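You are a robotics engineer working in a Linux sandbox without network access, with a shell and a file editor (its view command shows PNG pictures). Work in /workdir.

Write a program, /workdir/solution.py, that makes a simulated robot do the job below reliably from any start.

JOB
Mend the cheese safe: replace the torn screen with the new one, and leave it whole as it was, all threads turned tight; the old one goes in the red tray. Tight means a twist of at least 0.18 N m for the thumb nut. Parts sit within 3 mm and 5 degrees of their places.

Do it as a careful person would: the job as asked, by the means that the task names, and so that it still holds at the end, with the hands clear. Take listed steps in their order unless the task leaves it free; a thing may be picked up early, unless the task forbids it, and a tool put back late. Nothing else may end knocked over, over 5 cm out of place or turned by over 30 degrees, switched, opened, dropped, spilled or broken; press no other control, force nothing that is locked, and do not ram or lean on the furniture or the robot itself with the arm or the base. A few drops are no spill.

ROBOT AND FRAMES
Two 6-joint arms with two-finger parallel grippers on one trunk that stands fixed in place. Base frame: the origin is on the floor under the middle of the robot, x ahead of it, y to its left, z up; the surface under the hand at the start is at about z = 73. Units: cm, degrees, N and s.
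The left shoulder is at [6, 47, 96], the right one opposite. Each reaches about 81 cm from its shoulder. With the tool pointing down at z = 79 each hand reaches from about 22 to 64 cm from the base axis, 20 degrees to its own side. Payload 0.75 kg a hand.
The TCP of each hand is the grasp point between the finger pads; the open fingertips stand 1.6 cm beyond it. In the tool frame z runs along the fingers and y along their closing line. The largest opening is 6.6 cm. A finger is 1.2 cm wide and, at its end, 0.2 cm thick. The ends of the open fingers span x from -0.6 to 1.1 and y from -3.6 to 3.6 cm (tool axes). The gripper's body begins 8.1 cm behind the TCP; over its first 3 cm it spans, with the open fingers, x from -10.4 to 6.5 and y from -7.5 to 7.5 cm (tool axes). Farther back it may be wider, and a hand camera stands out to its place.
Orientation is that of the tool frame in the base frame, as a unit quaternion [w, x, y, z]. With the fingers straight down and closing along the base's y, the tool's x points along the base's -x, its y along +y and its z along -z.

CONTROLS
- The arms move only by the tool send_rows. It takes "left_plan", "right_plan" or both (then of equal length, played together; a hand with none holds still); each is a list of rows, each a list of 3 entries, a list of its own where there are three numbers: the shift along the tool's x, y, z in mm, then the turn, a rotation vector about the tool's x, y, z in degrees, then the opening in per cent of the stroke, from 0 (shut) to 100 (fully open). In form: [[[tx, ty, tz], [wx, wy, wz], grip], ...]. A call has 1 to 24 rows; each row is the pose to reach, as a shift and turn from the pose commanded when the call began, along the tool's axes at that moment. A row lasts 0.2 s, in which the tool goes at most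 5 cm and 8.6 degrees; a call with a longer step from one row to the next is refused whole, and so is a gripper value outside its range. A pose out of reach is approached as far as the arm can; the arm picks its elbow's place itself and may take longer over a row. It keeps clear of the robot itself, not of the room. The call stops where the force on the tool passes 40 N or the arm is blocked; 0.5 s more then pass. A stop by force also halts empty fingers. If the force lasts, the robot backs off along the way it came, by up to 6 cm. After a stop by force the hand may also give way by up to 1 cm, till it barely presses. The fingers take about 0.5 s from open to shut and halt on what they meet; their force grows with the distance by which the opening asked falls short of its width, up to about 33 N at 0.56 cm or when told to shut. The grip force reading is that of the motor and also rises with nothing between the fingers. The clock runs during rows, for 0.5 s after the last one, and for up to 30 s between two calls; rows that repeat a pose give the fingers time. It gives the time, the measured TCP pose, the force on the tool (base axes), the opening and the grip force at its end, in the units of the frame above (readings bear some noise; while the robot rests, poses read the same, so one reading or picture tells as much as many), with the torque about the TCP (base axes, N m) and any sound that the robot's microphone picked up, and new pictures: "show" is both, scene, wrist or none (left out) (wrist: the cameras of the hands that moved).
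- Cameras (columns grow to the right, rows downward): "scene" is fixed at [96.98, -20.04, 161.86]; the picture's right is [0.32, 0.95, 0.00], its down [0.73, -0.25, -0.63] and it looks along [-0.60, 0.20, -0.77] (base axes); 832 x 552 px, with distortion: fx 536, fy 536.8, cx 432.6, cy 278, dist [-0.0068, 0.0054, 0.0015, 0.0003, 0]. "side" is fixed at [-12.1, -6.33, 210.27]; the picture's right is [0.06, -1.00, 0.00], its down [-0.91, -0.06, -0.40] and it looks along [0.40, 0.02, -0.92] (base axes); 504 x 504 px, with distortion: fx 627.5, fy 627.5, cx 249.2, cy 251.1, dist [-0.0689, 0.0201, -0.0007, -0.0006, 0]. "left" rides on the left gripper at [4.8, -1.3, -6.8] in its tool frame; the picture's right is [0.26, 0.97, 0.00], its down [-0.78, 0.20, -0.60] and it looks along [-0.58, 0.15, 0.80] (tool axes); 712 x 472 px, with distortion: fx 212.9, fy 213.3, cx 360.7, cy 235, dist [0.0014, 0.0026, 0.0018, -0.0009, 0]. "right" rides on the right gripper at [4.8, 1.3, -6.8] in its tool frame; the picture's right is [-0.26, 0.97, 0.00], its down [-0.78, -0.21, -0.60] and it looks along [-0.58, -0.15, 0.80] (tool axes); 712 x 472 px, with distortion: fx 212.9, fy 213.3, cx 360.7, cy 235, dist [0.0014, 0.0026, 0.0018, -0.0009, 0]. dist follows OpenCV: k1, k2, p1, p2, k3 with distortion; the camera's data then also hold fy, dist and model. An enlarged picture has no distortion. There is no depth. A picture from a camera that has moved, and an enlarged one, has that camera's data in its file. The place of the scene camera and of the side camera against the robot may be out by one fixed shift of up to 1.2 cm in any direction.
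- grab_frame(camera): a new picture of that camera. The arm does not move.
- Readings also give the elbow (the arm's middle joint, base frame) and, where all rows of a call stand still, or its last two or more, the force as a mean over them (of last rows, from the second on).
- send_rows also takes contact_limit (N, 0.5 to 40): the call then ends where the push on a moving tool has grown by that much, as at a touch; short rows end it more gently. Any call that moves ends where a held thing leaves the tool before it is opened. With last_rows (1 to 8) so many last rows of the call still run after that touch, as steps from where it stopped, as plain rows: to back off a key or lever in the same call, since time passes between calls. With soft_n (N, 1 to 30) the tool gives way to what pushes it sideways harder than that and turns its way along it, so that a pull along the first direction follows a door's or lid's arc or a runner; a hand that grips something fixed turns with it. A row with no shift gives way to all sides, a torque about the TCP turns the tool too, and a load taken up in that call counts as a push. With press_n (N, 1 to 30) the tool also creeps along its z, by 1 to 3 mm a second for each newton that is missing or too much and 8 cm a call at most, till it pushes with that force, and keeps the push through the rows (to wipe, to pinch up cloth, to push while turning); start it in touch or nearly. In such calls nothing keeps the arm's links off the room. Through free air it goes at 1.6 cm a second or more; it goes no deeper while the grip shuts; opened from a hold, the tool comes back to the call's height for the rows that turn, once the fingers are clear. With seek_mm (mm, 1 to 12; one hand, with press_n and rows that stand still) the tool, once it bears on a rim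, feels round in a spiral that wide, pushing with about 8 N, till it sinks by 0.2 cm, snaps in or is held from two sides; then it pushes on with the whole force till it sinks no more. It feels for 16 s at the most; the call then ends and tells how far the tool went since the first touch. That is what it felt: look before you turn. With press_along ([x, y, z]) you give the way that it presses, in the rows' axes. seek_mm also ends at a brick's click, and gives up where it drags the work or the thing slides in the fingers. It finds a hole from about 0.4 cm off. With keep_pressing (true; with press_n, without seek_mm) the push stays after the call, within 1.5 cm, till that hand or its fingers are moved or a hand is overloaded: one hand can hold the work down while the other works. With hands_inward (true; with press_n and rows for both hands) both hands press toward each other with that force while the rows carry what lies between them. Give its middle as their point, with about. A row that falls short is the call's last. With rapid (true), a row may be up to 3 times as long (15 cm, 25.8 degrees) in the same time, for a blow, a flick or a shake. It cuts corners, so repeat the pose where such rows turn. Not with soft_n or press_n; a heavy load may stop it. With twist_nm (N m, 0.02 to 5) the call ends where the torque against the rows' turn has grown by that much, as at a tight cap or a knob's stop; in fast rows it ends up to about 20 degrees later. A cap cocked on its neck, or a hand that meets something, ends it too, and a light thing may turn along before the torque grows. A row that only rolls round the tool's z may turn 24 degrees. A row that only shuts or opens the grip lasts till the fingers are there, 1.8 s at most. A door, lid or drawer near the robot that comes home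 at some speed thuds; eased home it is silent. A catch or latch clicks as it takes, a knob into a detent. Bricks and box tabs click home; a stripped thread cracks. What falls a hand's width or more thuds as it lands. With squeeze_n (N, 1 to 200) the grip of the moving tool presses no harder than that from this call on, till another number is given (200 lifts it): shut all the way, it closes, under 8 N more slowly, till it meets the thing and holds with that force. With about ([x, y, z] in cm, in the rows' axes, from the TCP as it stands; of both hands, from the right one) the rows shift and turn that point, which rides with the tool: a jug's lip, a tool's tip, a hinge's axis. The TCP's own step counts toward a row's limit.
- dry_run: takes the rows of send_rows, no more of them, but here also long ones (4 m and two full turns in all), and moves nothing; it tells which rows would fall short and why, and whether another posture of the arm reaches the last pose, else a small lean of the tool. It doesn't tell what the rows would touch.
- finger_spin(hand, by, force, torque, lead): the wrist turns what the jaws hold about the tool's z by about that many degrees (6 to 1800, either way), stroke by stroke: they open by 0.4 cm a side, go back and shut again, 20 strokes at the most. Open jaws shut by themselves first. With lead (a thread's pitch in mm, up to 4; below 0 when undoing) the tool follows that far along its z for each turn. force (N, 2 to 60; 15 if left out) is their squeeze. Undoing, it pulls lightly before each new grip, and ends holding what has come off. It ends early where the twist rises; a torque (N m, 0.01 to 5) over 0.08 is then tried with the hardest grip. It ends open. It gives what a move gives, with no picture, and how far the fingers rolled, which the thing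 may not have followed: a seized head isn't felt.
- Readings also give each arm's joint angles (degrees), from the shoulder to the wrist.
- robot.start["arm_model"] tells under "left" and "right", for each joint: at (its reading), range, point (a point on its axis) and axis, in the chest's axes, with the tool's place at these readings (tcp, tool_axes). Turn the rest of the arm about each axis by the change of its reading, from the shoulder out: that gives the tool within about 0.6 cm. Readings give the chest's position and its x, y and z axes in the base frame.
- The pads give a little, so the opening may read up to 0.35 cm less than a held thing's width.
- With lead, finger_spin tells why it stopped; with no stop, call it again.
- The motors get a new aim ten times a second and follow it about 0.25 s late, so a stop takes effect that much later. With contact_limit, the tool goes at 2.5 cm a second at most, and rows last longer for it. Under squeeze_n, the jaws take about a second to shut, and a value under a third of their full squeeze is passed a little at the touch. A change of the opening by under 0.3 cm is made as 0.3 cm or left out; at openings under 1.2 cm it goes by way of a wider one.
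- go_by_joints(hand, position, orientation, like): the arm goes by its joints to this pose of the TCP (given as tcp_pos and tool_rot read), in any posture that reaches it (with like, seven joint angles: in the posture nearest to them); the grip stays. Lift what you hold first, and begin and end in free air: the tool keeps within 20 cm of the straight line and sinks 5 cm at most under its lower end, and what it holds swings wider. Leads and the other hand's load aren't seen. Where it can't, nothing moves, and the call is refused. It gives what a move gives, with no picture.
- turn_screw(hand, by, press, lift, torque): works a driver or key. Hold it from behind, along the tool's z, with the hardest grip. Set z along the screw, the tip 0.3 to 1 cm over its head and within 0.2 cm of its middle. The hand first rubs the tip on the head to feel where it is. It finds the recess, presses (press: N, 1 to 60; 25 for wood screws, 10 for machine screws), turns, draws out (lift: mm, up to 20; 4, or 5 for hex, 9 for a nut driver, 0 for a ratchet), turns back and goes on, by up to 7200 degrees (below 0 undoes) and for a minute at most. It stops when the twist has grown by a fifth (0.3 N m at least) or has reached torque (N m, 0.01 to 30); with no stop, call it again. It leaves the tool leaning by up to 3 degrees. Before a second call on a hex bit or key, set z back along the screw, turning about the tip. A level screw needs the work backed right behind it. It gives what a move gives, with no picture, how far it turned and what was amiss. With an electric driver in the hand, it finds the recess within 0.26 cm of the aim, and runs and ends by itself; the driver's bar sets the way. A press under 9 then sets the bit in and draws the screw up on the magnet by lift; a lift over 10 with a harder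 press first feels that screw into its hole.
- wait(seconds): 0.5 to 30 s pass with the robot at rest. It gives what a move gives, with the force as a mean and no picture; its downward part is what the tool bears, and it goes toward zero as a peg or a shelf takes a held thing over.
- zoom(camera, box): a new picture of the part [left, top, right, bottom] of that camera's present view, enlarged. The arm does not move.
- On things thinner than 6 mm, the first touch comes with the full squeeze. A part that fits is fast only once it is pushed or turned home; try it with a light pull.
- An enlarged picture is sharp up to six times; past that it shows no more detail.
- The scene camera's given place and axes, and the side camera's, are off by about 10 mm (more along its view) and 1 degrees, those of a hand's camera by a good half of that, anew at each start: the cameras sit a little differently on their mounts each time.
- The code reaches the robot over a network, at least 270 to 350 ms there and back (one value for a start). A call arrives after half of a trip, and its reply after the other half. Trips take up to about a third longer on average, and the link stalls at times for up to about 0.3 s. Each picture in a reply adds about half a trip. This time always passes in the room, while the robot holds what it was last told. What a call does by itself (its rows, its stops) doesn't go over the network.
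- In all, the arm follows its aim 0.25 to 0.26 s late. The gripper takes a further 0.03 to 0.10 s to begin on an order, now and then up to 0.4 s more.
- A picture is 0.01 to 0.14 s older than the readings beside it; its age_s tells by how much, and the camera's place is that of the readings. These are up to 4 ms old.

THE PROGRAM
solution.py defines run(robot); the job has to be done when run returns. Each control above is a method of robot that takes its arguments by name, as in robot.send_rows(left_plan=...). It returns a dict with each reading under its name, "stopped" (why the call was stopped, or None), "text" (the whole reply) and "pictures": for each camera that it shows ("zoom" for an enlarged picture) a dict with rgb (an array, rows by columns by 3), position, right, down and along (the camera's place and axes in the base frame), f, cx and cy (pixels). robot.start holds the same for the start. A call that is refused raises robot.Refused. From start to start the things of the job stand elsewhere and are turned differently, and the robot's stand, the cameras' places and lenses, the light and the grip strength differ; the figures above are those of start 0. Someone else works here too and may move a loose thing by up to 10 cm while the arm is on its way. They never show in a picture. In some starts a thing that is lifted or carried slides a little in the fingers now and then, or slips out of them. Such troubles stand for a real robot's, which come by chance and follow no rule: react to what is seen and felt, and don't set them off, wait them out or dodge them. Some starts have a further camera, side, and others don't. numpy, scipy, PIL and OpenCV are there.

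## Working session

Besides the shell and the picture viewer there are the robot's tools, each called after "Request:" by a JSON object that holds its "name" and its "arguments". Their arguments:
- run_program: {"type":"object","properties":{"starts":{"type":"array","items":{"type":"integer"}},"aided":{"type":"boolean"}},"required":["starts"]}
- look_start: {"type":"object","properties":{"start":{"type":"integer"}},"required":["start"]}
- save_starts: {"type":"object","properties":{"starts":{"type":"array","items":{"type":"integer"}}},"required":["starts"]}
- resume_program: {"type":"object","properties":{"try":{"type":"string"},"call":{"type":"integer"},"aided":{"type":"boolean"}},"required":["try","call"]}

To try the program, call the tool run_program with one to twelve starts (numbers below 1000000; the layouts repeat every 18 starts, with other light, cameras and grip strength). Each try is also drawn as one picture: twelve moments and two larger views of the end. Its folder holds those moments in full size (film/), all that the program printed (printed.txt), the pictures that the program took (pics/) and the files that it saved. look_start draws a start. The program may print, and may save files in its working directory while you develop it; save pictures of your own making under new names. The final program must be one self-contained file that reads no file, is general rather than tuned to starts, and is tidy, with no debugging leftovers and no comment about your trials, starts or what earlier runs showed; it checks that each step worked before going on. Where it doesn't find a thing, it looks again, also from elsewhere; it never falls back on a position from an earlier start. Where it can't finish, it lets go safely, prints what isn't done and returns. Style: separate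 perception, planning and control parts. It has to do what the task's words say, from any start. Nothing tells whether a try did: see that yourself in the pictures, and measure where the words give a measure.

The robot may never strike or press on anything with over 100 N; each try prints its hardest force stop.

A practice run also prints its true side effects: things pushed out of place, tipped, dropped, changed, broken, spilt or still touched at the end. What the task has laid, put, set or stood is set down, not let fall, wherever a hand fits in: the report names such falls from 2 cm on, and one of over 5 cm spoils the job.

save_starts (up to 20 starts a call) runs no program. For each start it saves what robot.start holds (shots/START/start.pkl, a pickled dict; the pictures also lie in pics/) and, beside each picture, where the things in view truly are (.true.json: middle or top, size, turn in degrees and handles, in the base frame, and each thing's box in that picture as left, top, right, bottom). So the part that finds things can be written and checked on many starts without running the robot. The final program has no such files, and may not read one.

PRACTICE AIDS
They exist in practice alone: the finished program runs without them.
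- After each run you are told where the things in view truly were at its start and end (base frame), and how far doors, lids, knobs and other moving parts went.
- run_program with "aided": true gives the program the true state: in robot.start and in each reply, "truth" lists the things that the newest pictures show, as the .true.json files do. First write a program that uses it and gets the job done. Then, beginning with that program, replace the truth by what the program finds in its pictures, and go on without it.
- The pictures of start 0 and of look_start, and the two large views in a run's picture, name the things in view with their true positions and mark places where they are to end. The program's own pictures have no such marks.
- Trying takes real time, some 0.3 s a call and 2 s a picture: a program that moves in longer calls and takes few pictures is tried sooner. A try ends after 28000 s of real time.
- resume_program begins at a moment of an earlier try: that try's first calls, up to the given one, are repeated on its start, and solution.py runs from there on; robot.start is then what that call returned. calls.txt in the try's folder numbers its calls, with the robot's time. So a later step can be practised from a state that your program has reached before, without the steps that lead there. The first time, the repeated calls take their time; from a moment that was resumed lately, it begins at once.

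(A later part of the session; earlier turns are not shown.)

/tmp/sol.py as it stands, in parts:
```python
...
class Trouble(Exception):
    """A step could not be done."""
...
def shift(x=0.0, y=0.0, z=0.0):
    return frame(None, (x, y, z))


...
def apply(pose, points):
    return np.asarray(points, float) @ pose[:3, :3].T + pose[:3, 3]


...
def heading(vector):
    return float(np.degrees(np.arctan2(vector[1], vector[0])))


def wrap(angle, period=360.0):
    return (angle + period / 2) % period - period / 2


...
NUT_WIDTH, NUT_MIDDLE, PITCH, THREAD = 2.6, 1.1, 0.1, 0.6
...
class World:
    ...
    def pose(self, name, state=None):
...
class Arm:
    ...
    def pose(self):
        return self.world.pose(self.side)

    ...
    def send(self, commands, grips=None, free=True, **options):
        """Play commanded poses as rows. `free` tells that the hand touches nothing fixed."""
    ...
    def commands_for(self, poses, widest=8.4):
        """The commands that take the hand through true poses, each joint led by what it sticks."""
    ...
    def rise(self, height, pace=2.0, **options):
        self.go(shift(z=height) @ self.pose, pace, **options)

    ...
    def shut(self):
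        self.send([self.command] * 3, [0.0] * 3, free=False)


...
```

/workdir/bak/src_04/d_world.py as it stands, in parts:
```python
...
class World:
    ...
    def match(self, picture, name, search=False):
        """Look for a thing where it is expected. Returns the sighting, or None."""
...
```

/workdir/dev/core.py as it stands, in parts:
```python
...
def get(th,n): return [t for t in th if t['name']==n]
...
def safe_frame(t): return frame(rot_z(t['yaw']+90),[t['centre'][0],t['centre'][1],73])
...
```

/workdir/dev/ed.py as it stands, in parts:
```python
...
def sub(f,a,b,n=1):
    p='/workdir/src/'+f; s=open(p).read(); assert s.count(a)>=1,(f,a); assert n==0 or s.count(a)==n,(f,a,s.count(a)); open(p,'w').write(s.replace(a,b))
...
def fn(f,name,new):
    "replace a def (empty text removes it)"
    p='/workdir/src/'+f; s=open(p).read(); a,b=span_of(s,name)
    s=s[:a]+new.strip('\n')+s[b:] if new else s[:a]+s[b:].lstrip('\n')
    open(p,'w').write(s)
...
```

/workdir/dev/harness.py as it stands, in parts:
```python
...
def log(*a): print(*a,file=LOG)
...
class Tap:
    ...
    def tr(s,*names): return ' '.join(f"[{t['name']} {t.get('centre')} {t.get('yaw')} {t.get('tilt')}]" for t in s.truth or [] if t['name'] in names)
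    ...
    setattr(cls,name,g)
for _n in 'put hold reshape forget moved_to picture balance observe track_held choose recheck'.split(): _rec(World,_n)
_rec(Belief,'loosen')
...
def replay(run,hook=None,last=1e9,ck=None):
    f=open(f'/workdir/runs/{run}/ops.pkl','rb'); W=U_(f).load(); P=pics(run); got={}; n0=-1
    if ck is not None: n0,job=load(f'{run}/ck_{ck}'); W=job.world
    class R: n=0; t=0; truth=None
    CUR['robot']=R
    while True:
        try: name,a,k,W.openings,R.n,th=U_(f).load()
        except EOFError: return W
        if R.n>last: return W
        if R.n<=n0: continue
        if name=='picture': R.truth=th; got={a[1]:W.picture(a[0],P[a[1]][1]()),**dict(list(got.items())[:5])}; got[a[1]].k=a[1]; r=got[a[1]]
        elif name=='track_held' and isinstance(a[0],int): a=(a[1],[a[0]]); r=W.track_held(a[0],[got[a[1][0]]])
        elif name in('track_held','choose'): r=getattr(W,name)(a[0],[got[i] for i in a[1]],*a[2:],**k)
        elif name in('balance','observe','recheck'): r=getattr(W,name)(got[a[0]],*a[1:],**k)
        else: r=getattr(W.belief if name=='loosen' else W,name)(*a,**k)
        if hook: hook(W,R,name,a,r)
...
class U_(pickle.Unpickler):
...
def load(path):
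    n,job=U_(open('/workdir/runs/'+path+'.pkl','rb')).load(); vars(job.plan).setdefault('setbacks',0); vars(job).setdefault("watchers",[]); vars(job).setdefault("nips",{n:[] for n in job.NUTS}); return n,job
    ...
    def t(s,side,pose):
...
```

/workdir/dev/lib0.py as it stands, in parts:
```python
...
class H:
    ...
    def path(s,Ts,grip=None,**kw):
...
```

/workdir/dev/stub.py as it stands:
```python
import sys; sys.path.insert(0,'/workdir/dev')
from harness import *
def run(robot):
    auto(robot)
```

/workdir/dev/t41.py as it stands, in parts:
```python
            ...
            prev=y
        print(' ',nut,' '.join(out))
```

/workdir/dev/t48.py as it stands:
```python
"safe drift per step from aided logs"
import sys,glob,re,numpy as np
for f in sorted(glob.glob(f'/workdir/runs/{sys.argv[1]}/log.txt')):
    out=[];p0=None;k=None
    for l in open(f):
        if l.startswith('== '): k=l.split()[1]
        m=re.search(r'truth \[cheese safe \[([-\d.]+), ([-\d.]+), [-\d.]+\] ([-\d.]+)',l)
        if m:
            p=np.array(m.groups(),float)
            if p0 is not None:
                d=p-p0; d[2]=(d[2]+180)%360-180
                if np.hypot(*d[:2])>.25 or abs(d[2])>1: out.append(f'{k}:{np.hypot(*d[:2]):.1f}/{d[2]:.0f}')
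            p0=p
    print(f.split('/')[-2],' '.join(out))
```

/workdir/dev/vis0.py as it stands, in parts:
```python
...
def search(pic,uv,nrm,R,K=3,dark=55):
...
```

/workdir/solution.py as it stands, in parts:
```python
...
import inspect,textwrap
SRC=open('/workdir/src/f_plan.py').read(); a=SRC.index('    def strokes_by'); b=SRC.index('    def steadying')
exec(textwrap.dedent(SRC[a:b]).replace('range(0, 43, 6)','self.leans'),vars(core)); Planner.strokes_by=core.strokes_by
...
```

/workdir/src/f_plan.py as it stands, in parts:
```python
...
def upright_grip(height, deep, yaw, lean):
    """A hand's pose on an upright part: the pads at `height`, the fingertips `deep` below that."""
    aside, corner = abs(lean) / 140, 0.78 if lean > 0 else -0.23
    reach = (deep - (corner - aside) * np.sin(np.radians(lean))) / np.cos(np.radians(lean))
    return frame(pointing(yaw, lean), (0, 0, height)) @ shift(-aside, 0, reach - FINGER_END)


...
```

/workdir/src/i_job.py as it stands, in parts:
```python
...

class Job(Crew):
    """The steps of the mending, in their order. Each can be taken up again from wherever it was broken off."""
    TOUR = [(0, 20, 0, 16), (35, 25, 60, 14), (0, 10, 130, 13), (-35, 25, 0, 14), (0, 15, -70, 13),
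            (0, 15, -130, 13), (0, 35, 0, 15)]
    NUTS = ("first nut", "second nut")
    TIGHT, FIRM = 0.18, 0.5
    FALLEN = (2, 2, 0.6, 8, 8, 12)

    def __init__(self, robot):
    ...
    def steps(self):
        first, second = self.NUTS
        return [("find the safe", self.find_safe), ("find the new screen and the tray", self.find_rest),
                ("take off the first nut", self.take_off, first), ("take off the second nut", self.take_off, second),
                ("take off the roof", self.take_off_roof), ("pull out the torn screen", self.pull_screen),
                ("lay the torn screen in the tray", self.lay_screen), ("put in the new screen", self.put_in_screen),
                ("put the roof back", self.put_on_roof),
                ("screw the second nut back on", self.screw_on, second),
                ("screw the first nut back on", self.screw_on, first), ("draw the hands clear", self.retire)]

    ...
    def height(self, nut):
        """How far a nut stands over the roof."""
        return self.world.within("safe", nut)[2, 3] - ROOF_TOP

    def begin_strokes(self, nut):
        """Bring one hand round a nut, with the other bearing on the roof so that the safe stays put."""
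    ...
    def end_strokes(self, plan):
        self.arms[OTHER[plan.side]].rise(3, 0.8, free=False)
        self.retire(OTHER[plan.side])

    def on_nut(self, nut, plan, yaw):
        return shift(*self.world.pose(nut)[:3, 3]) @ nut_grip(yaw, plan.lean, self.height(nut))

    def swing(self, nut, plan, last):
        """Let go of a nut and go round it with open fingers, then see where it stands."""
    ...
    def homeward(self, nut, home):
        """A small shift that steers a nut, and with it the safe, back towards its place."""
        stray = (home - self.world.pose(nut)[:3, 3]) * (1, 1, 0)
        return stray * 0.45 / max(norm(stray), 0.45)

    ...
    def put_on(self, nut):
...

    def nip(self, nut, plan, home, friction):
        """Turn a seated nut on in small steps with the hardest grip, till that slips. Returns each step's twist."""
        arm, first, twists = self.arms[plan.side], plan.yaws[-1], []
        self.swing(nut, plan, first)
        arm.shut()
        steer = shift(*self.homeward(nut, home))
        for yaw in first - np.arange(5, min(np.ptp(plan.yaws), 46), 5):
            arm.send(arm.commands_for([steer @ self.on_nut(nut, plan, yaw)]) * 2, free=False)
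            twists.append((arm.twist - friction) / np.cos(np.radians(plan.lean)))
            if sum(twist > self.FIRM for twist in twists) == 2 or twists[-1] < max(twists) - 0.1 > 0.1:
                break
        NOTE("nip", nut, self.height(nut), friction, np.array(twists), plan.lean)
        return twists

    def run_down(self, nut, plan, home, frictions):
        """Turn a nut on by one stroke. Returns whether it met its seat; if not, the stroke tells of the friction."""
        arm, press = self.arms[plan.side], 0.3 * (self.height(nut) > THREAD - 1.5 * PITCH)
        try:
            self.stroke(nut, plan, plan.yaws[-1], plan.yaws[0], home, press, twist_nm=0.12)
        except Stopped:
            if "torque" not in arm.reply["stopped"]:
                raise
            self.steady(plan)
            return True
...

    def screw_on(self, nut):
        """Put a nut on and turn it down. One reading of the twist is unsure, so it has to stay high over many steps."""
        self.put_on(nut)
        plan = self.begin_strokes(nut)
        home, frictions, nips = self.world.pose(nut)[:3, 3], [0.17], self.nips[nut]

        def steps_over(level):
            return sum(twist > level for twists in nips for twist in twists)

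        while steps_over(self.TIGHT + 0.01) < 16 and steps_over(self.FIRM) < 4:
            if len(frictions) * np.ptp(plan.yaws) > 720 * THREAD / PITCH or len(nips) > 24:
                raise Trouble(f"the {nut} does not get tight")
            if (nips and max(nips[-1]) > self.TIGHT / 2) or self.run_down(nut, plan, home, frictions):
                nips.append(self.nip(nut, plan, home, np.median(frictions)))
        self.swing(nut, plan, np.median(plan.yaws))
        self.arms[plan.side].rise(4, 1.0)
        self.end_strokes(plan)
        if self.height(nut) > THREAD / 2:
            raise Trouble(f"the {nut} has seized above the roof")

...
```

```bash
cd /workdir && for r in runs/039*; do echo "## $r"; grep " nip second" $r/log.txt | head -3 | cut -d' ' -f3- | tr -s ' ' ; done; for r in runs/040*; do echo "## $r"; grep " nip " $r/log.txt | awk 'NR%5==1' | cut -d' ' -f3- | tr -s ' '; done; sed -i 's/ tw=max(map(float,re.findall(r.-?\[\\d.\]+., . ..join(l\[7:\]))))/ tw=0/' dev/t41.py; python - <<'E'
import re
s=open('/workdir/dev/t41.py').read()
s=re.sub(r"tw=max\(.*?\)\)\)\) if", "tw=round(np.mean(list(map(float,re.search(r'\\[(.*)\\]',' '.join(l))[1].split()))),2) if", s)
s=s.replace("print(' ',nut,' '.join(out))","print(' ',nut,L[idx[0]][-1],' '.join(out[1:11]))")
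open('/workdir/dev/t41.py','w').write(s)
E
python dev/t41.py '038*' | cut -c1-150
```

```text
## runs/039_start184
nip second nut -0.06 0.15 [0.03 0.1 0.08 0.12 0.14 0.18 0.06 0.13 0.06] 0
nip second nut -0.08 0.15 [ 0.17 -0.08 0.22 0.14 0.21 0.23 0.22 0.16 0.15] 0
nip second nut -0.09 0.15 [0.02 0.15 0.2 0.12 0.16 0.22 0.21 0.14 0.1 ] 0
## runs/039_start211
nip second nut -0.05 0.15 [0.02 0.1 0. 0.05 0.14 0.06 0.14 0.08 0.13] 0
nip second nut -0.04 0.15 [0.12 0.07 0.11 0.12 0.13 0.12 0.1 0.13 0.21] 0
nip second nut -0.04 0.15 [0.15 0.1 0.21 0.16 0.16 0.3 0.16] 0
## runs/039_start216
nip second nut -0.05 0.15 [0.08 0.03 0.06 0.03 0.11 0.07 0.08 0.14 0.15] 0
nip second nut -0.07 0.15 [0.12 0.05 0.22 0.2 0.24 0.23 0.25 0.24 0.21] 0
nip second nut -0.07 0.15 [0.11 0.14 0.15 0.08 0.21 0.24 0.24 0.17 0.07] 0
## runs/039_start232
nip second nut -0.01 0.15 [ 0.08 0.08 0.01 -0.01 0.07 0.06 0.05 0.14 0.08] 0
nip second nut -0.03 0.15 [0.11 0.14 0.17 0.17 0.11 0.08 0.11 0.12 0.17] 0
nip second nut -0.03 0.15 [0.14 0.14 0.12 0.25 0.18 0.12] 0
## runs/040_start210
nip first nut -0.0 0.0 [ 0.01 -0.01 0.11 0.36 0.43 0.37 0.48 0.66 0.45] 42
nip first nut -0.05 0.0 [0.26 0.31 0.5 0.54] 24
nip first nut -0.03 0.0 [0.43 0.53 0.49 0.25] 0
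nip second nut -0.01 0.0 [0.1 0.4 0.17] 42
nip second nut -0.04 0.0 [0.28 0.34 0.37 0.42 0.44 0.41 0.34 0.35 0.32] 24
nip second nut -0.05 0.0 [0.32 0.33 0.25 0.26 0.36 0.44 0.41 0.38 0.39] 0
## runs/040_start225
nip first nut -0.04 0.0 [0.28 0.26 0.35 0.39 0.66 0.7 ] 42
nip first nut -0.02 0.0 [0.31 0.24 0.32 0.52 0.54] 24
nip first nut -0.04 0.0 [0.25 0.43 0.46 0.36 0.3 ] 0
nip second nut -0.03 0.0 [0.08 0.19 0.2 0.29 0.19 0.43 0.53 0.61] 42
nip second nut -0.04 0.0 [0.57 0.45] 24
nip second nut -0.02 0.0 [0.3 0.24 0.37 0.55 0.52] 0
## runs/040_start231
nip first nut -0.06 0.0 [0.33 0.3 0.45 0.28] 42
nip first nut -0.04 0.0 [0.27 0.45 0.44 0.57 0.5 0.33] 24
nip first nut -0.05 0.0 [0.21 0.23 0.44 0.5 0.44 0.18] 0
nip second nut 0.0 0.0 [ 0.03 -0.05 0.02 0.17 0.3 0.33 0.3 0.36 0.29] 42
nip second nut -0.04 0.0 [0.3 0.19] 24
nip second nut -0.08 0.0 [0.31 0.43 0.41 0.38 0.33] 0
## runs/040_start232
nip first nut 0.01 0.0 [-0.03 0.2 0.19 0.08 0.32 0.4 0.36 0.45 0.66] 42
nip first nut 0.0 0.0 [0.34 0.2 ] 24
nip second nut -0.01 0.0 [0.11 0.13 0.13 0.17 0.13 0.15 0.23 0.15 0.41] 42
nip second nut -0.03 0.0 [0.41 0.4 0.36 0.28] 24
nip second nut -0.05 0.0 [0.37 0.54 0.43] 0
## start216
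  second 0 s-60/0 n73/0(0.11) n2/0(0.09) n1/0(0.05) n0/2(0.06) n10/0(0.09) n12/0(0.15) n0/4(0.09) n2/-1(0.06) n0/0(0.06)
  first 36 s65/-1 n46/0(0.04) n44/0(0.0) s65/0 s64/-1 n44/0(0.01) n44/0(0.02) n45/0(0.07) n44/0(0.05) n39/0(0.07)
## start218
  second 0 s-61/-1 n73/1(0.14) n5/-1(0.21) n1/1(0.21) n26/0(0.26) n1/0(0.2)
  first 30 s150/0 n26/0(0.08) n11/0(0.13) n45/-1(0.15) n4/1(0.24) n6/-1(0.27) n19/0(0.39) n2/0(0.29)
## start219
  second 0 s-62/0 n174/0(0.25) n1/0(0.28) n1/0(0.18) n2/-1(0.16) n1/0(0.29)
  first 18 s169/0 n126/0(0.36) n3/0(0.34) n2/0(0.38) n1/0(0.31)
## start220
  second 0 s-60/0 n69/0(0.16) n0/0(0.18) n2/0(0.16) n0/0(0.23) n2/0(0.23) n1/0(0.19) n23/0(0.24)
  first 36 s132/0 n54/0(0.19) n4/0(0.19) n6/0(0.28) n11/-1(0.38) n7/1(0.38) n2/-1(0.18) n-1/1(0.1)
## start221
  second 0 s-60/0 n71/0(0.15) n1/1(0.17) n3/1(0.17) n7/0(0.16) n15/0(0.25) n3/0(0.2) n7/0(0.21)
  first 42 s132/0 n46/0(-0.01) n44/0(-0.04) n45/0(0.03) n16/0(0.13) n45/-1(-0.03) s131/1 s135/0 n123/0(0.21) n15/0(0.22)
## start223
  second 0 s-62/0 n88/0(0.21) n2/0(0.17) n9/1(0.16) n17/0(0.29) n0/0(0.17)
  first 42 s101/0 n94/0(0.27) n4/0(0.36) n2/0(0.33)
## start225
  second 0 s-61/0 n89/0(0.27) n2/1(0.31) n10/0(0.23) n5/0(0.14) n2/1(0.2)
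  first 0 s-62/1 n120/-1(0.22) n1/1(0.21) n1/0(0.18) n1/0(0.16) n1/0(0.18) n1/0(0.18) n1/0(0.18)
## start226
  second 0 s-60/0 n78/0(0.17) n2/0(0.17) n1/0(0.18) n12/0(0.18) n12/0(0.23)
  first 12 s172/1 n124/0(0.38) n3/0(0.3) n0/0(0.28) n1/0(0.27)
## start229
  second 0 s-61/0 n91/0(0.21) n4/1(0.29) n2/-1(0.21) n1/0(0.2)
  first 42 s111/0 n44/0(-0.05) n36/0(0.12) n42/0(0.1) n0/0(0.12) n0/0(0.18) n8/0(0.25) n4/0(0.26) n12/0(0.38)
## start230
  second 0 s135/0 n136/-2(0.2) n16/0(0.17) n6/0(0.21) n12/1(0.28) n0/1(0.17) n1/0(0.15) n2/0(0.2)
  first 24 s155/0 n45/0(-0.01) n144/0(0.27) n2/0(0.28) n1/0(0.36) n1/1(0.24) n1/0(0.2)
## start231
  second 0 s-62/0 n162/1(0.21) n1/0(0.23) n1/0(0.26) n1/0(0.26) n2/0(0.24) n1/0(0.27) n1/0(0.25) n3/0(0.27)
  first 0 s-61/0 n81/0(0.25) n2/1(0.22) n1/0(0.21) n1/0(0.19) n0/0(0.18) n2/-1(0.25)
## start232
  second 0 s128/0 n7/1(0.27) n25/0(0.27) n1/0(0.22) n2/-1(0.23)
  first 36 s108/1 n125/0(0.02) n13/1(0.06) n4/1(0.02) n2/-1(0.11) n1/1(0.02) n3/0(0.05) n0/0(0.1) n2/0(0.02) n1/0(-0.02)
```

```bash
cd /workdir && cat > dev/t57.py <<'E'
"opening per nip step"
import sys,os; sys.path.insert(0,'/workdir/dev'); os.chdir('/tmp')
from harness import *
run=sys.argv[1]; f=open(f'/workdir/runs/{run}/ops.pkl','rb'); U_(f).load(); O={}
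while True:
    try: name,a,k,o,n,th=U_(f).load()
    except EOFError: break
    O.setdefault(n-1,o)
side=None; c=0
for l in open(f'/workdir/runs/{run}/log.txt'):
    m=re.match(r'n\d+ t\S+ plan (\w+) (\d+)',l)
    if m: side=m[1]; c=0
    m=re.match(r'n(\d+) t\S+ nip (\w+) nut \S+ \S+ \[(.*)\]',l)
    if m and c<int(sys.argv[2]):
        c+=1; tw=m[3].split(); n=int(m[1]); print(m[2][0],' '.join(f'{float(t):5.2f}' for t in tw)); print(' ',' '.join(f'{O[i][side]:5.2f}' for i in range(n-len(tw)+1,n+1) if i in O))
E
python dev/t57.py 038_start232 6; python dev/t57.py 038_start220 7 | head -14
```

```text
s  0.26  0.33  0.30  0.19
   2.45  2.45  2.48  2.50
s  0.11  0.18  0.25  0.26  0.28  0.35  0.32  0.35  0.29
   2.42  2.42  2.45  2.45  2.45  2.45  2.45  2.48  2.50
s  0.24  0.30  0.21  0.15
   2.45  2.48  2.50  2.48
s  0.24  0.24  0.27  0.16
   2.45  2.48  2.50  2.50
f -0.00  0.14  0.06  0.04  0.02 -0.15 -0.13  0.03  0.16
   2.48  2.48  2.48  2.50  2.50  2.48  2.45  2.42  2.42
f -0.01  0.03  0.08  0.18  0.09  0.15  0.07  0.05 -0.11
   2.48  2.45  2.42  2.45  2.45  2.45  2.48  2.50  2.50
f  0.19  0.08  0.02 -0.00 -0.14 -0.07  0.16  0.05 -0.07
   2.45  2.48  2.50  2.48  2.45  2.42  2.45  2.48  2.50
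f  0.21  0.15 -0.02
   2.45  2.45  2.48
f  0.13  0.13  0.01  0.02 -0.07 -0.11 -0.04  0.09  0.01
   2.45  2.45  2.48  2.50  2.48  2.45  2.42  2.42  2.45
f  0.12  0.20  0.12  0.14 -0.07 -0.10 -0.07  0.08  0.06
   2.42  2.45  2.48  2.50  2.50  2.45  2.42  2.42  2.45
s  0.13  0.13  0.06  0.22  0.23  0.29  0.08
   2.48  2.48  2.45  2.41  2.41  2.41  2.38
s  0.23  0.18  0.13
   2.48  2.48  2.48
s  0.20  0.23  0.13  0.09
   2.48  2.48  2.48  2.45
s  0.28  0.17
   2.48  2.48
s  0.28  0.17
   2.48  2.48
s  0.27  0.22  0.17  0.09
   2.48  2.48  2.48  2.48
s  0.23  0.29  0.30  0.30  0.31  0.22  0.24  0.05
   2.45  2.45  2.45  2.45  2.45  2.48  2.48  2.48
```

```bash
cd /workdir && cat > dev/t58.py <<'E'
"per nip: true turn, twists, openings -> /tmp/nips.pkl"
import sys,os; sys.path.insert(0,'/workdir/dev'); os.chdir('/tmp')
from harness import *
ALL=[]
for run in sorted(sum((glob.glob(f'/workdir/runs/{a}') for a in sys.argv[1:]),[])):
    f=open(run+'/ops.pkl','rb'); U_(f).load(); T={}; O={}
    while True:
        try: name,a,k,o,n,th=U_(f).load()
        except EOFError: break
        if th: T[n]=th
        O.setdefault(n-1,o)
    ns=np.array(sorted(T))
    def at(ms,which):
        for m in ms:
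            sf=get(T[m],'cheese safe'); nuts=[t for t in get(T[m],'thumb nut') if t['centre'][2]>89]
            if sf and nuts:
                S=safe_frame(sf[0]); t=min(nuts,key=lambda t:norm(apply(inv(S),t['centre'])[:2]-which))
                if norm(apply(inv(S),t['centre'])[:2]-which)<2: return t['yaw']-sf[0]['yaw']
    if not os.path.exists(run+'/ck_9.pkl'): continue
    job=load(run.split('/')[-1]+'/ck_2')[1]; tr=get(T[ns[40]],'cheese safe'); D={}
    for l in open(run+'/log.txt'):
        m=re.match(r'n\d+ t\S+ plan (\w+) (\d+)',l)
        if m: side,lean=m[1],int(m[2])
        m=re.match(r'n(\d+) t\S+ nip (\w+) nut (\S+) \S+ \[(.*)\]',l)
        if m:
            which=job.studs[m[2]+' nut'][:2,3]
            if tr and abs(wrap(heading(job.world.pose('safe')[:3,0])-tr[0]['yaw']-90))>90: which=-which
            n=int(m[1]); tw=np.array(m[4].split(),float); a,b=at(ns[ns<n][-1:],which),at(ns[ns>n][:1],which)
            D.setdefault(m[2],[]).append(dict(lean=lean,h=float(m[3]),tw=tw,op=np.array([O[i][side] for i in range(n-len(tw)+1,n+1) if i in O]),turn=None if a is None or b is None else wrap(a-b)))
    ALL+=[(run.split('/')[-1],k,v) for k,v in D.items()]
pickle.dump(ALL,open('/tmp/nips.pkl','wb'))
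E
python dev/t58.py '036*' '037*' '038*' && python - <<'E'
import pickle,numpy as np
A=pickle.load(open('/tmp/nips.pkl','rb'))
drop=lambda t:(np.maximum.accumulate(t)-t).max()
N=[n for _,_,v in A for n in v if n['turn'] is not None]
for name,sel in (('carried',[n for n in N if n['turn']>5*len(n['tw'])-7 and n['turn']>20]),('held',[n for n in N if n['turn']<5])):
    for lo,hi in ((0,20),(20,50)):
        S=[n for n in sel if lo<=n['lean']<hi]; print(name,lo,len(S),'drop',np.percentile([drop(n['tw']) for n in S],[0,10,50,90,100]).round(2),'open ptp',np.percentile([np.ptp(n['op']) for n in S],[0,10,50,90,100]).round(2),'opendrop',np.percentile([drop(n['op']) for n in S],[0,10,50,90,100]).round(2),'max',np.percentile([n['tw'].max() for n in S],[0,10,50,90,100]).round(2))
for r,k,v in A:
    if v[-1]['turn'] is None or max(n['turn'] or 0 for n in v[-2:])>8 or len(v)>9: print(r[-3:],k[0],v[0]['lean'],' '.join(f"{n['turn'] if n['turn'] is None else round(n['turn'])}({n['tw'].max():.2f},{drop(n['tw']):.2f})" for n in v[-7:]))
E
```

```text
carried 0 2 drop [0.09 0.09 0.1  0.1  0.1 ] open ptp [0. 0. 0. 0. 0.] opendrop [0. 0. 0. 0. 0.] max [0.18 0.2  0.29 0.38 0.4 ]
carried 20 23 drop [0.08 0.09 0.21 0.36 0.41] open ptp [0.   0.   0.   0.   0.01] opendrop [0.   0.   0.   0.   0.01] max [-0.05  0.03  0.14  0.24  0.28]
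held 0 210 drop [0.1  0.12 0.19 0.3  0.36] open ptp [0.   0.   0.04 0.11 2.44] opendrop [0.   0.   0.03 0.11 2.44] max [0.14 0.22 0.29 0.37 0.53]
held 20 97 drop [0.1  0.12 0.2  0.31 0.42] open ptp [0.   0.02 0.05 0.08 0.15] opendrop [0.   0.   0.04 0.08 0.15] max [0.07 0.13 0.28 0.46 0.56]
180 f 42 2(0.38,0.42) 1(0.21,0.36) 2(0.27,0.24) 3(0.35,0.18) 2(0.26,0.34) 1(0.29,0.28) 2(0.37,0.32)
183 s 0 6(0.38,0.14) 3(0.41,0.14) 24(0.42,0.15) 3(0.36,0.20)
183 f 0 3(0.31,0.21) 7(0.23,0.12) 1(0.21,0.23) 5(0.24,0.16) 7(0.21,0.22) 3(0.17,0.21) 4(0.28,0.12)
184 s 0 4(0.21,0.14) 1(0.29,0.12) 4(0.31,0.18) 6(0.43,0.15) 28(0.45,0.17)
185 f 42 8(0.33,0.10) 10(0.30,0.18) 14(0.39,0.14) 12(0.45,0.33) 16(0.49,0.23) 18(0.56,0.05)
186 s 0 8(0.36,0.21) 15(0.30,0.23) 16(0.37,0.26) 1(0.28,0.15)
190 s 0 0(0.24,0.13) 1(0.27,0.13) 0(0.22,0.12) 0(0.28,0.10) 1(0.24,0.15) 2(0.42,0.31) 11(0.32,0.12)
194 s 24 15(0.38,0.12) 1(0.43,0.12) 25(0.35,0.09)
201 s 0 1(0.34,0.22) 1(0.27,0.30) 1(0.34,0.25) 1(0.30,0.14) 1(0.29,0.23) 1(0.32,0.13) 0(0.30,0.15)
211 s 0 46(0.18,0.09) 11(0.27,0.17) 6(0.19,0.12) 5(0.21,0.12) 7(0.20,0.19) 9(0.25,0.13) 3(0.26,0.23)
214 s 0 7(0.33,0.13) 19(0.36,0.13) 7(0.36,0.11) 13(0.42,0.32)
216 s 0 1(0.19,0.29) 1(0.16,0.31) 1(0.15,0.24) 1(0.14,0.19) 1(0.25,0.25) 1(0.22,0.11) 1(0.26,0.18)
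216 f 36 39(0.24,0.13) 43(0.10,0.10) 46(0.06,0.08) 25(0.47,0.17) 1(0.45,0.24) 1(0.33,0.14) 2(0.41,0.29)
218 s 0 2(0.24,0.26) 5(0.32,0.29) 1(0.26,0.11) 26(0.34,0.13) 1(0.25,0.11)
218 f 30 26(0.22,0.27) 11(0.22,0.18) 45(0.26,0.19) 4(0.30,0.11) 6(0.34,0.16) 19(0.48,0.17) 2(0.48,0.23)
220 s 0 6(0.29,0.21) 0(0.23,0.10) 2(0.23,0.14) 0(0.28,0.11) 2(0.28,0.11) 1(0.27,0.18) 23(0.31,0.26)
221 f 42 16(0.28,0.37) 45(0.02,0.12) 0(0.26,0.10) 15(0.38,0.11) 10(0.46,0.23) 2(0.53,0.11) 1(0.40,0.21)
223 s 0 11(0.31,0.26) 2(0.30,0.18) 9(0.27,0.32) 17(0.35,0.29) 0(0.25,0.16)
226 s 0 3(0.31,0.25) 2(0.31,0.14) 1(0.33,0.28) 12(0.27,0.28) 12(0.35,0.34)
229 f 42 36(0.24,0.37) 42(0.28,0.23) 0(0.21,0.19) 0(0.24,0.12) 8(0.36,0.11) 4(0.35,0.22) 12(0.47,0.22)
232 f 36 1(0.15,0.37) 1(0.19,0.30) 1(0.16,0.24) 2(0.12,0.30) 0(0.11,0.30) 1(0.12,0.25) 0(0.26,0.15)
```

```bash
cd /workdir && python - <<'E'
import pickle,numpy as np
A=pickle.load(open('/tmp/nips.pkl','rb'))
for r,k,v in A[::2]+A[1::4]:
    print(r[-3:],k[0],v[0]['lean'],' '.join(f"{len(n['tw'])}:{100*np.ptp(n['op'][abs(n['op']-2.45)<.2]):.0f}" if (abs(n['op']-2.45)<.2).any() else '?' for n in v[:14]))
E
```

```text
180 s 0 8:5 3:0 8:3 3:0 3:0 4:2
181 s 0 3:4 6:3 5:3 5:7 6:3 6:10 5:13 2:4 7:10
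182 s 0 4:0 5:5 7:4 6:18 5:16 3:4 3:4
183 s 0 3:3 4:4 9:5 4:4
184 s 0 4:5 2:0 3:5 3:2 9:4
185 s 0 8:4 7:0 4:0 4:4
186 s 0 8:5 6:3 8:5 3:3
188 s 0 8:8 3:3 4:3 4:3 3:6
190 s 0 6:4 2:0 2:0 3:3 2:0 3:3 8:3 5:0
191 s 0 9:6 7:5 3:5 2:1 3:4 8:7
194 s 24 5:5 6:6 9:7
198 s 0 4:2 5:5 8:8 3:4 2:2 3:2 3:6 4:5
201 s 0 4:8 2:4 2:4 2:4 6:12 2:0 3:4 3:8 3:4 3:4
202 s 0 9:5 4:5 4:3 6:2 6:5
205 s 0 3:5 3:3 3:3 8:6 2:2 3:2 4:5 4:5
207 s 0 8:5 6:3 7:5 3:3 3:3
208 s 0 5:7 5:4 5:5 2:3 3:6 3:3 4:3
210 s 0 6:7 9:7 5:7 5:3
211 s 0 6:6 5:11 6:11 9:0 4:1 9:20 3:1 4:4 6:6 5:6
213 s 0 8:8 6:8 6:5 2:0 4:6
214 s 0 9:4 5:4 8:4 5:4
215 s 0 6:3 9:8 6:3 6:6 6:8
216 s 0 5:7 6:16 5:11 9:20 7:11 5:4 8:16 9:18 6:18 9:16 9:18 9:20 9:20 6:11
218 s 0 4:4 4:4 4:4 8:4 3:0
219 s 0 8:2 2:0 4:4 4:4 2:2
220 s 0 7:10 3:0 4:3 2:0 2:0 4:0 8:3
221 s 0 4:4 5:5 6:4 3:3 5:1 5:4 7:6
223 s 0 6:4 6:8 3:2 6:4 5:9
225 s 0 3:2 3:4 5:2 7:6 7:11
226 s 0 7:8 7:7 7:7 5:4 7:6
229 s 0 9:4 4:4 4:2 4:2
230 s 0 4:6 9:11 4:3 6:5 3:3 4:5 9:5
231 s 0 3:0 3:0 3:3 3:3 3:3 4:6 3:3 4:3
232 s 0 4:5 9:8 4:5 4:5
180 f 42 9:0 9:0 9:5 9:5 9:5 9:5 9:5 9:5 9:5 9:5 8:5 9:5 9:5 2:2
182 f 30 9:2 5:2 6:4
184 f 42 2:3 4:2 2:3 2:3 2:3 6:5 3:3
186 f 42 6:3 4:5 3:3 4:3
190 f 6 5:3 6:3 3:3 3:3 3:3 2:0
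194 f 6 6:2 5:6 4:2 5:6 4:4
201 f 0 7:8 2:0 3:0 3:4 2:4 3:4 3:4 2:4
205 f 42 6:8 6:6 2:2 2:2 6:8
208 f 12 9:7 5:7 3:4
211 f 42 4:5 3:0 2:0 5:4 2:4
214 f 36 9:0 8:4 2:4 3:4 4:4 3:4 3:4
216 f 36 9:0 9:0 9:0 9:0 9:0 9:0 8:0 9:0 9:0 8:4 2:0 4:4 4:4
219 f 18 8:4 4:4 3:4 4:4
221 f 42 9:0 9:0 9:0 3:0 9:0 2:2 6:5 4:3 4:3 5:5
225 f 0 4:2 5:4 5:4 5:4 5:4 5:4 5:4
229 f 42 9:0 7:0 9:1 2:4 2:2 5:5 4:3 4:4
231 f 0 7:3 7:6 3:0 4:3 2:3 3:3
```

```bash
cd /workdir && python dev/t57.py 038_start216 16 | head -32; grep "stroke second" runs/038_start216/log.txt | tail -3; python dev/t57.py 037_start211 7 | head -14; python dev/t48.py '038*'
```

```text
s  0.00  0.09  0.15  0.25  0.08
   2.46  2.42  2.42  2.42  2.39
s -0.09  0.10  0.20  0.15  0.12  0.04
   2.46  2.42  2.42  2.42  2.37  2.30
s  0.03 -0.09  0.13  0.24 -0.06
   2.48  2.44  2.42  2.42  2.37
s  0.05 -0.07  0.06  0.16  0.16 -0.04  0.01  0.16  0.05
   2.48  2.44  2.42  2.42  2.44  2.37  2.35  2.32  2.28
s  0.16 -0.09 -0.02  0.15  0.13  0.23  0.05
   2.48  2.46  2.44  2.42  2.42  2.42  2.37
s  0.18  0.19  0.20  0.18  0.00
   2.42  2.44  2.44  2.46  2.42
s -0.01  0.13  0.19  0.06 -0.02  0.16  0.22 -0.02
   2.44  2.42  2.42  2.37  2.32  2.28  2.23  0.00
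s -0.05  0.02  0.11 -0.01 -0.16  0.07  0.19  0.17  0.22
   2.46  2.42  2.42  2.37  2.28  2.23  2.14  1.89  1.77
s  0.04 -0.01  0.09  0.20  0.11 -0.04
   2.48  2.44  2.42  2.42  2.37  2.30
s  0.07  0.08  0.18  0.19  0.11 -0.03  0.01  0.05 -0.10
   2.46  2.44  2.42  2.42  2.42  2.37  2.32  2.30  2.25
s  0.16 -0.15  0.05  0.12  0.05 -0.04  0.02  0.15  0.05
   2.48  2.46  2.42  2.42  2.42  2.35  2.30  2.25  2.21
s  0.14 -0.07  0.09  0.13  0.15  0.07 -0.09  0.15  0.00
   2.48  2.46  2.42  2.42  2.42  2.37  2.30  2.28  2.16
s  0.11  0.11  0.01  0.13  0.14 -0.05  0.04  0.01  0.07
   2.48  2.48  2.44  2.42  2.42  2.37  2.32  2.28  2.21
s  0.16  0.11 -0.02  0.11  0.25  0.00
   2.48  2.48  2.44  2.42  2.42  2.37
s  0.22  0.11
   2.48  2.48
s  0.15  0.15 -0.01  0.04  0.26  0.20  0.08
   2.48  2.48  2.46  2.44  2.42  2.42  2.37
n582 t1257.5 stroke second nut 0.24 [0.13 0.14 0.  ] 0.21 [-1.3 -0.4  6.2] 2.42
n585 t1270.1 stroke second nut 0.15 [0.16 0.14 0.  ] 0.18 [-1.8  0.3 -0.4] 2.42
n589 t1281.5 stroke second nut 0.08 [0.09 0.05 0.  ] 0.2 [-3.5  2.   0.9] 2.42
s -0.04  0.15  0.28  0.21  0.25  0.13
   2.44  2.42  2.42  2.42  2.43  2.38
s  0.12  0.09  0.13  0.21 -0.02
   2.49  2.44  2.42  2.42  2.38
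s  0.20 -0.07  0.17  0.29  0.25  0.12
   2.49  2.46  2.43  2.42  2.42  2.38
s  0.05  0.10  0.12  0.13  0.14  0.10  0.12  0.05  0.18
   2.48  2.48  2.48  2.48  2.48  2.48  2.48  2.48  2.48
s  0.07  0.15  0.27  0.10
   2.42  2.42  2.43  2.43
s  0.09 -0.03  0.14  0.15  0.16  0.07  0.04  0.18  0.19
   2.49  2.44  2.42  2.42  2.42  2.37  2.31  2.29  2.22
s  0.21  0.17  0.09
   2.48  2.49  2.48
038_start216 2:0.5/-1 9:1.6/-8 10:1.1/6
038_start218 3:0.4/-2 9:0.4/0 10:0.8/2
038_start219 9:0.5/0 10:0.4/-1
038_start220 10:0.7/-1
038_start221 2:0.3/0 3:0.3/0 9:0.5/-2 10:0.9/-1
038_start223 2:0.4/0 9:0.5/-2 10:0.9/0
038_start225 9:0.4/-1
038_start226 10:0.4/-1
038_start229 9:0.7/2 10:0.6/0
038_start230 2:0.7/-1 7:0.3/-2 9:0.5/0 10:0.8/-1
038_start231 8:0.3/-2 9:0.5/-2
038_start232 2:0.7/2 3:0.3/1 8:0.1/2 9:0.6/1
```

```bash
cd /workdir && cat > dev/t59.py <<'E'
"nut in the hand's frame per nip step"
import sys,os; sys.path.insert(0,'/workdir/dev'); os.chdir('/tmp')
from harness import *
import harness; harness.SAVE[0]=False
run,ck,most=sys.argv[1],sys.argv[2],int(sys.argv[3]); nut={'9':'second nut','10':'first nut'}[ck]
N=[]
for l in open(f'/workdir/runs/{run}/log.txt'):
    m=re.match(r'n\d+ t\S+ plan (\w+) (\d+)',l)
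    if m: side=m[1]
    m=re.match(rf'n(\d+) t\S+ nip {nut} \S+ \S+ \[(.*)\]',l)
    if m: N.append((int(m[1]),m[2].split(),side))
N=N[:most]; side=N[0][2]; D={}; home=[None]
def hook(W,R,name,a,r):
    if name=='moved_to' and a[0]==side and W.things[nut].parent=='safe':
        P=W.pose(side); c=W.pose(nut)[:3,3]; D[R.n]=(P,c,W.openings[side])
        if home[0] is None and norm(apply(inv(P),apply(W.pose(nut),(0,0,1.1)))-PADS[:3,3])<.8 and nut+' stud' not in W.things: home[0]=c
replay(run,hook,last=N[-1][0]+2,ck=ck)
for n,tw,_ in N:
    ks=[k for k in range(n-len(tw),n+1) if k in D]; P,c,_=D[ks[0]]
    def xy(P,v): y=P[:3,1]*(1,1,0); y/=norm(y); return np.array([np.cross(y,-UP)@v,y@v])
    print('stray',xy(P,home[0]-c),'pads-nut x',' '.join(f"{xy(D[k][0],apply(D[k][0],PADS[:3,3])-c)[0]:5.2f}" for k in ks),'y',' '.join(f"{xy(D[k][0],apply(D[k][0],PADS[:3,3])-c)[1]:5.2f}" for k in ks[::3]),'op',D[ks[-1]][2])
E
for a in "038_start216 9 12" "037_start211 9 8" "038_start232 9 4" "038_start220 9 7"; do echo $a; python dev/t59.py $a; done
```

```text
038_start216 9 12
037_start211 9 8
038_start232 9 4
038_start220 9 7Traceback (most recent call last):
  File "/workdir/dev/t59.py", line 17, in <module>
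    replay(run,hook,last=N[-1][0]+2,ck=ck)
    ~~~~~~^^^^^^^^^^^^^^^^^^^^^^^^^^^^^^^^
  File "/workdir/dev/harness.py", line 77, in replay
    elif name in('balance','observe','recheck'): r=getattr(W,name)(got[a[0]],*a[1:],**k)
                                                   ~~~~~~~~~~~~~~~^^^^^^^^^^^^^^^^^^^^^^
  File "/workdir/dev/harness.py", line 50, in g
    try: r=f(s,*a,**k)
           ~^^^^^^^^^^
  File "/workdir/src/d_world.py", line 216, in observe
    camera, solids = picture.camera + " camera", self.shape(name).solids
                                                 ~~~~~~~~~~^^^^^^
  File "/workdir/src/d_world.py", line 175, in shape
    return hand(round(self.openings[name], 2)) if name in self.arms else self.things[name].shape
                                                                         ~~~~~~~~~~~^^^^^^
KeyError: 'second nut stud'
Traceback (most recent call last):
  File "/workdir/dev/t59.py", line 17, in <module>
    replay(run,hook,last=N[-1][0]+2,ck=ck)
    ~~~~~~^^^^^^^^^^^^^^^^^^^^^^^^^^^^^^^^
  File "/workdir/dev/harness.py", line 77, in replay
    elif name in('balance','observe','recheck'): r=getattr(W,name)(got[a[0]],*a[1:],**k)
                                                   ~~~~~~~~~~~~~~~^^^^^^^^^^^^^^^^^^^^^^
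  File "/workdir/dev/harness.py", line 50, in g
    try: r=f(s,*a,**k)
           ~^^^^^^^^^^
  File "/workdir/src/d_world.py", line 216, in observe
    camera, solids = picture.camera + " camera", self.shape(name).solids
                                                 ~~~~~~~~~~^^^^^^
  File "/workdir/src/d_world.py", line 175, in shape
    return hand(round(self.openings[name], 2)) if name in self.arms else self.things[name].shape
                                                                         ~~~~~~~~~~~^^^^^^
KeyError: 'second nut stud'
Traceback (most recent call last):
  File "/workdir/dev/t59.py", line 17, in <module>
    replay(run,hook,last=N[-1][0]+2,ck=ck)
    ~~~~~~^^^^^^^^^^^^^^^^^^^^^^^^^^^^^^^^
  File "/workdir/dev/harness.py", line 77, in replay
    elif name in('balance','observe','recheck'): r=getattr(W,name)(got[a[0]],*a[1:],**k)
                                                   ~~~~~~~~~~~~~~~^^^^^^^^^^^^^^^^^^^^^^
  File "/workdir/dev/harness.py", line 50, in g
    try: r=f(s,*a,**k)
           ~^^^^^^^^^^
  File "/workdir/src/d_world.py", line 216, in observe
    camera, solids = picture.camera + " camera", self.shape(name).solids
                                                 ~~~~~~~~~~^^^^^^
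  File "/workdir/src/d_world.py", line 175, in shape
    return hand(round(self.openings[name], 2)) if name in self.arms else self.things[name].shape
                                                                         ~~~~~~~~~~~^^^^^^
KeyError: 'second nut stud'
Traceback (most recent call last):
  File "/workdir/dev/t59.py", line 17, in <module>
    replay(run,hook,last=N[-1][0]+2,ck=ck)
    ~~~~~~^^^^^^^^^^^^^^^^^^^^^^^^^^^^^^^^
  File "/workdir/dev/harness.py", line 77, in replay
    elif name in('balance','observe','recheck'): r=getattr(W,name)(got[a[0]],*a[1:],**k)
                                                   ~~~~~~~~~~~~~~~^^^^^^^^^^^^^^^^^^^^^^
  File "/workdir/dev/harness.py", line 50, in g
    try: r=f(s,*a,**k)
           ~^^^^^^^^^^
  File "/workdir/src/d_world.py", line 216, in observe
    camera, solids = picture.camera + " camera", self.shape(name).solids
                                                 ~~~~~~~~~~^^^^^^
  File "/workdir/src/d_world.py", line 175, in shape
    return hand(round(self.openings[name], 2)) if name in self.arms else self.things[name].shape
                                                                         ~~~~~~~~~~~^^^^^^
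KeyError: 'second nut stud'
```

```bash
cd /workdir && sed -i "s/        if R.n<=n0: continue/        if R.n<n0 or R.n==n0 and not (name=='put' and 'stud' in a[0]): continue/" dev/harness.py; for a in "038_start216 9 12" "037_start211 9 8" "038_start232 9 4" "038_start220 9 7"; do echo $a; python dev/t59.py $a 2>&1 | tail -12; done
```

```text
038_start216 9 12
stray [0.1  0.02] pads-nut x  0.09  0.11  0.19  0.32  0.43  0.53 y  0.08  0.10 op 2.42
stray [ 0.15 -0.05] pads-nut x  0.19  0.26  0.39  0.43  0.47  0.59  0.64 y  0.03  0.02  0.05 op 2.37
stray [0.19 0.  ] pads-nut x  0.06  0.14  0.24  0.33  0.42  0.47 y  0.01  0.02 op 2.42
stray [0.28 0.09] pads-nut x  0.00  0.05  0.18  0.27  0.36  0.40  0.49  0.50  0.49  0.47 y -0.02 -0.01 -0.04 -0.09 op 2.32
stray [0.54 0.58] pads-nut x  0.09  0.14  0.27  0.36  0.48  0.55  0.59  0.68 y  0.01  0.05  0.06 op 2.42
stray [0.51 0.57] pads-nut x  0.21  0.27  0.29  0.33  0.39  0.49 y -0.04 -0.02 op 2.46
stray [0.57 0.72] pads-nut x  0.26  0.35  0.42  0.44  0.55  0.65  0.78  0.93  1.09 y  0.01  0.04  0.09 op 2.23
stray [1.23 1.14] pads-nut x  0.13  0.21  0.33  0.40  0.53  0.67  0.76  0.92  1.18  1.28 y  0.03  0.07  0.15  0.26 op 1.89
stray [1.36 1.14] pads-nut x  0.07  0.12  0.24  0.37  0.43  0.60  0.74 y  0.08  0.11  0.17 op 2.37
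stray [1.41 1.07] pads-nut x  0.23  0.27  0.39  0.47  0.41  0.49  0.60  0.61  0.64  0.67 y -0.02  0.01  0.06 -0.11 op 2.3
stray [1.58 1.46] pads-nut x  0.04  0.10  0.22  0.29  0.41  0.50  0.62  0.73  0.83  0.99 y -0.01  0.00  0.04  0.10 op 2.25
stray [1.61 1.5 ] pads-nut x  0.13  0.17  0.30  0.39  0.47  0.51  0.59  0.72  0.80  0.92 y -0.02  0.01  0.02  0.07 op 2.28
037_start211 9 8
stray [ 0.13 -0.37] pads-nut x  0.16  0.23  0.28  0.35  0.38  0.43  0.54 y -0.12 -0.14 -0.10 op 2.43
stray [ 0.19 -0.34] pads-nut x  0.29  0.32  0.40  0.54  0.63  0.69 y -0.01 -0.02 op 2.42
stray [ 0.17 -0.44] pads-nut x  0.07  0.14  0.24  0.28  0.27  0.21  0.21 y -0.15 -0.14 -0.18 op 2.42
stray [ 0.44 -0.21] pads-nut x  0.32  0.32  0.35  0.37  0.39  0.39  0.41  0.42  0.41  0.40 y -0.03 -0.04 -0.06 -0.06 op 2.48
stray [ 0.41 -0.32] pads-nut x  0.15  0.19  0.21  0.24  0.25 y -0.11 -0.14 op 2.43
stray [ 0.39 -0.35] pads-nut x  0.19  0.25  0.32  0.44  0.52  0.58  0.66  0.77  0.86  0.96 y -0.12 -0.10 -0.11 -0.10 op 2.29
stray [ 0.43 -0.31] pads-nut x  0.23  0.27  0.34  0.41 y -0.11 -0.09 op 2.49
stray [ 0.42 -0.33] pads-nut x  0.19  0.29  0.38  0.47  0.53 y -0.05 -0.11 op 2.48
038_start232 9 4
stray [-0.09  0.34] pads-nut x  0.37  0.30  0.28  0.27  0.25 y -0.03  0.03 op 2.48
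stray [-0.28  0.33] pads-nut x  0.23  0.17  0.15  0.13  0.13  0.11  0.11  0.08  0.01 -0.05 y  0.05  0.04  0.05 -0.00 op 2.48
stray [-0.24  0.35] pads-nut x  0.40  0.28  0.22  0.07 -0.00 y  0.03  0.03 op 2.5
stray [-0.28  0.39] pads-nut x  0.25  0.17  0.10  0.00 -0.10 y  0.04  0.03 op 2.5
038_start220 9 7
stray [ 0.41 -0.21] pads-nut x  0.42  0.46  0.52  0.64  0.72  0.76  0.79  0.88 y -0.05 -0.12 -0.20 op 2.41
stray [ 0.41 -0.25] pads-nut x  0.24  0.32  0.41  0.52 y -0.14 -0.19 op 2.48
stray [ 0.44 -0.24] pads-nut x  0.29  0.40  0.47  0.59  0.69 y -0.04 -0.12 op 2.48
stray [ 0.44 -0.28] pads-nut x  0.25  0.30  0.40 y -0.04 op 2.48
stray [ 0.44 -0.35] pads-nut x  0.20  0.25  0.33 y -0.12 op 2.48
stray [ 0.47 -0.36] pads-nut x  0.18  0.21  0.31  0.41  0.50 y -0.08 -0.18 op 2.48
stray [ 0.44 -0.38] pads-nut x  0.27  0.28  0.28  0.28  0.27  0.28  0.36  0.43  0.52 y -0.10 -0.18 -0.22 op 2.48
```

```bash
cd /workdir && cat > /tmp/e3.py <<'E'
import sys; sys.path.insert(0,'/workdir/dev')
from ed import *
sub('f_plan.py','aside, corner = abs(lean) / 140, 0.78','aside, corner = 0.2 + abs(lean) / 400, 0.78')
fn('i_job.py','nip','''
    def nip(self, nut, plan, home, friction):
        """Turn a seated nut on in small steps with the hardest grip, till that slips."""
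        arm, first, twists, openings = self.arms[plan.side], plan.yaws[-1], [], []
        self.swing(nut, plan, first)
        arm.shut()
        steer = shift(*self.homeward(nut, home))
        for yaw in first - np.arange(5, min(np.ptp(plan.yaws), 46), 5):
            arm.send(arm.commands_for([steer @ self.on_nut(nut, plan, yaw)]) * 2, free=False)
            twists.append((arm.twist - friction) / np.cos(np.radians(plan.lean)))
            openings.append(arm.opening)
            past_peak = twists[-1] < max(twists) - 0.1 > 0.1 or openings[-1] < max(openings) - 0.1
            if past_peak or sum(twist > self.FIRM for twist in twists) == 2:
                break
        NOTE("nip", nut, self.height(nut), friction, np.array(twists), plan.lean, np.ptp(openings))
        return Nip(twists, np.ptp(openings) > 0.015)

    def is_tight(self, nut):
        """Whether a nut has held against the hardest grip often enough. One reading of the twist is too unsure."""
        twists = np.array([twist for nip in self.nips[nut] for twist in nip.twists])
        slips = sum(nip.slipped for nip in self.nips[nut])
        return sum(twists > self.FIRM) >= 4 or slips >= (3 if sum(twists > self.TIGHT + 0.01) >= 16 else 10)
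''')
fn('i_job.py','screw_on','''
    def screw_on(self, nut):
        """Put a nut on, run it down and make it tight."""
        self.put_on(nut)
        plan = self.begin_strokes(nut)
        home, frictions, nips = self.world.pose(nut)[:3, 3], [0.17], self.nips[nut]
        while not self.is_tight(nut):
            if len(frictions) * np.ptp(plan.yaws) > 720 * THREAD / PITCH or len(nips) > 27:
                raise Trouble(f"the {nut} does not get tight")
            seated = nips and (nips[-1].slipped or max(nips[-1].twists) > self.TIGHT / 2)
            if seated or self.run_down(nut, plan, home, frictions):
                nips.append(self.nip(nut, plan, home, np.median(frictions)))
        self.swing(nut, plan, np.median(plan.yaws))
        self.arms[plan.side].rise(4, 1.0)
        self.end_strokes(plan)
        if self.height(nut) > THREAD / 2:
            raise Trouble(f"the {nut} has seized above the roof")
''')
sub('i_job.py','''class Job(Crew):''','''# One turn of a seated nut: the twist at each step, and whether the jaws rode over the knurl of a nut that stood still.
Nip = namedtuple("Nip", "twists slipped")


class Job(Crew):''')
E
python /tmp/e3.py && python dev/build.py /tmp/sol.py && cp dev/stub.py solution.py && cp -r src bak/src_14 && sed -i 's/L\[idx\[0\]\]\[-1\]/L[idx[0]][-2]/' dev/t41.py
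```

```text
unused ['run']
undefined []
unknown attrs []
long [] lines 2470
```

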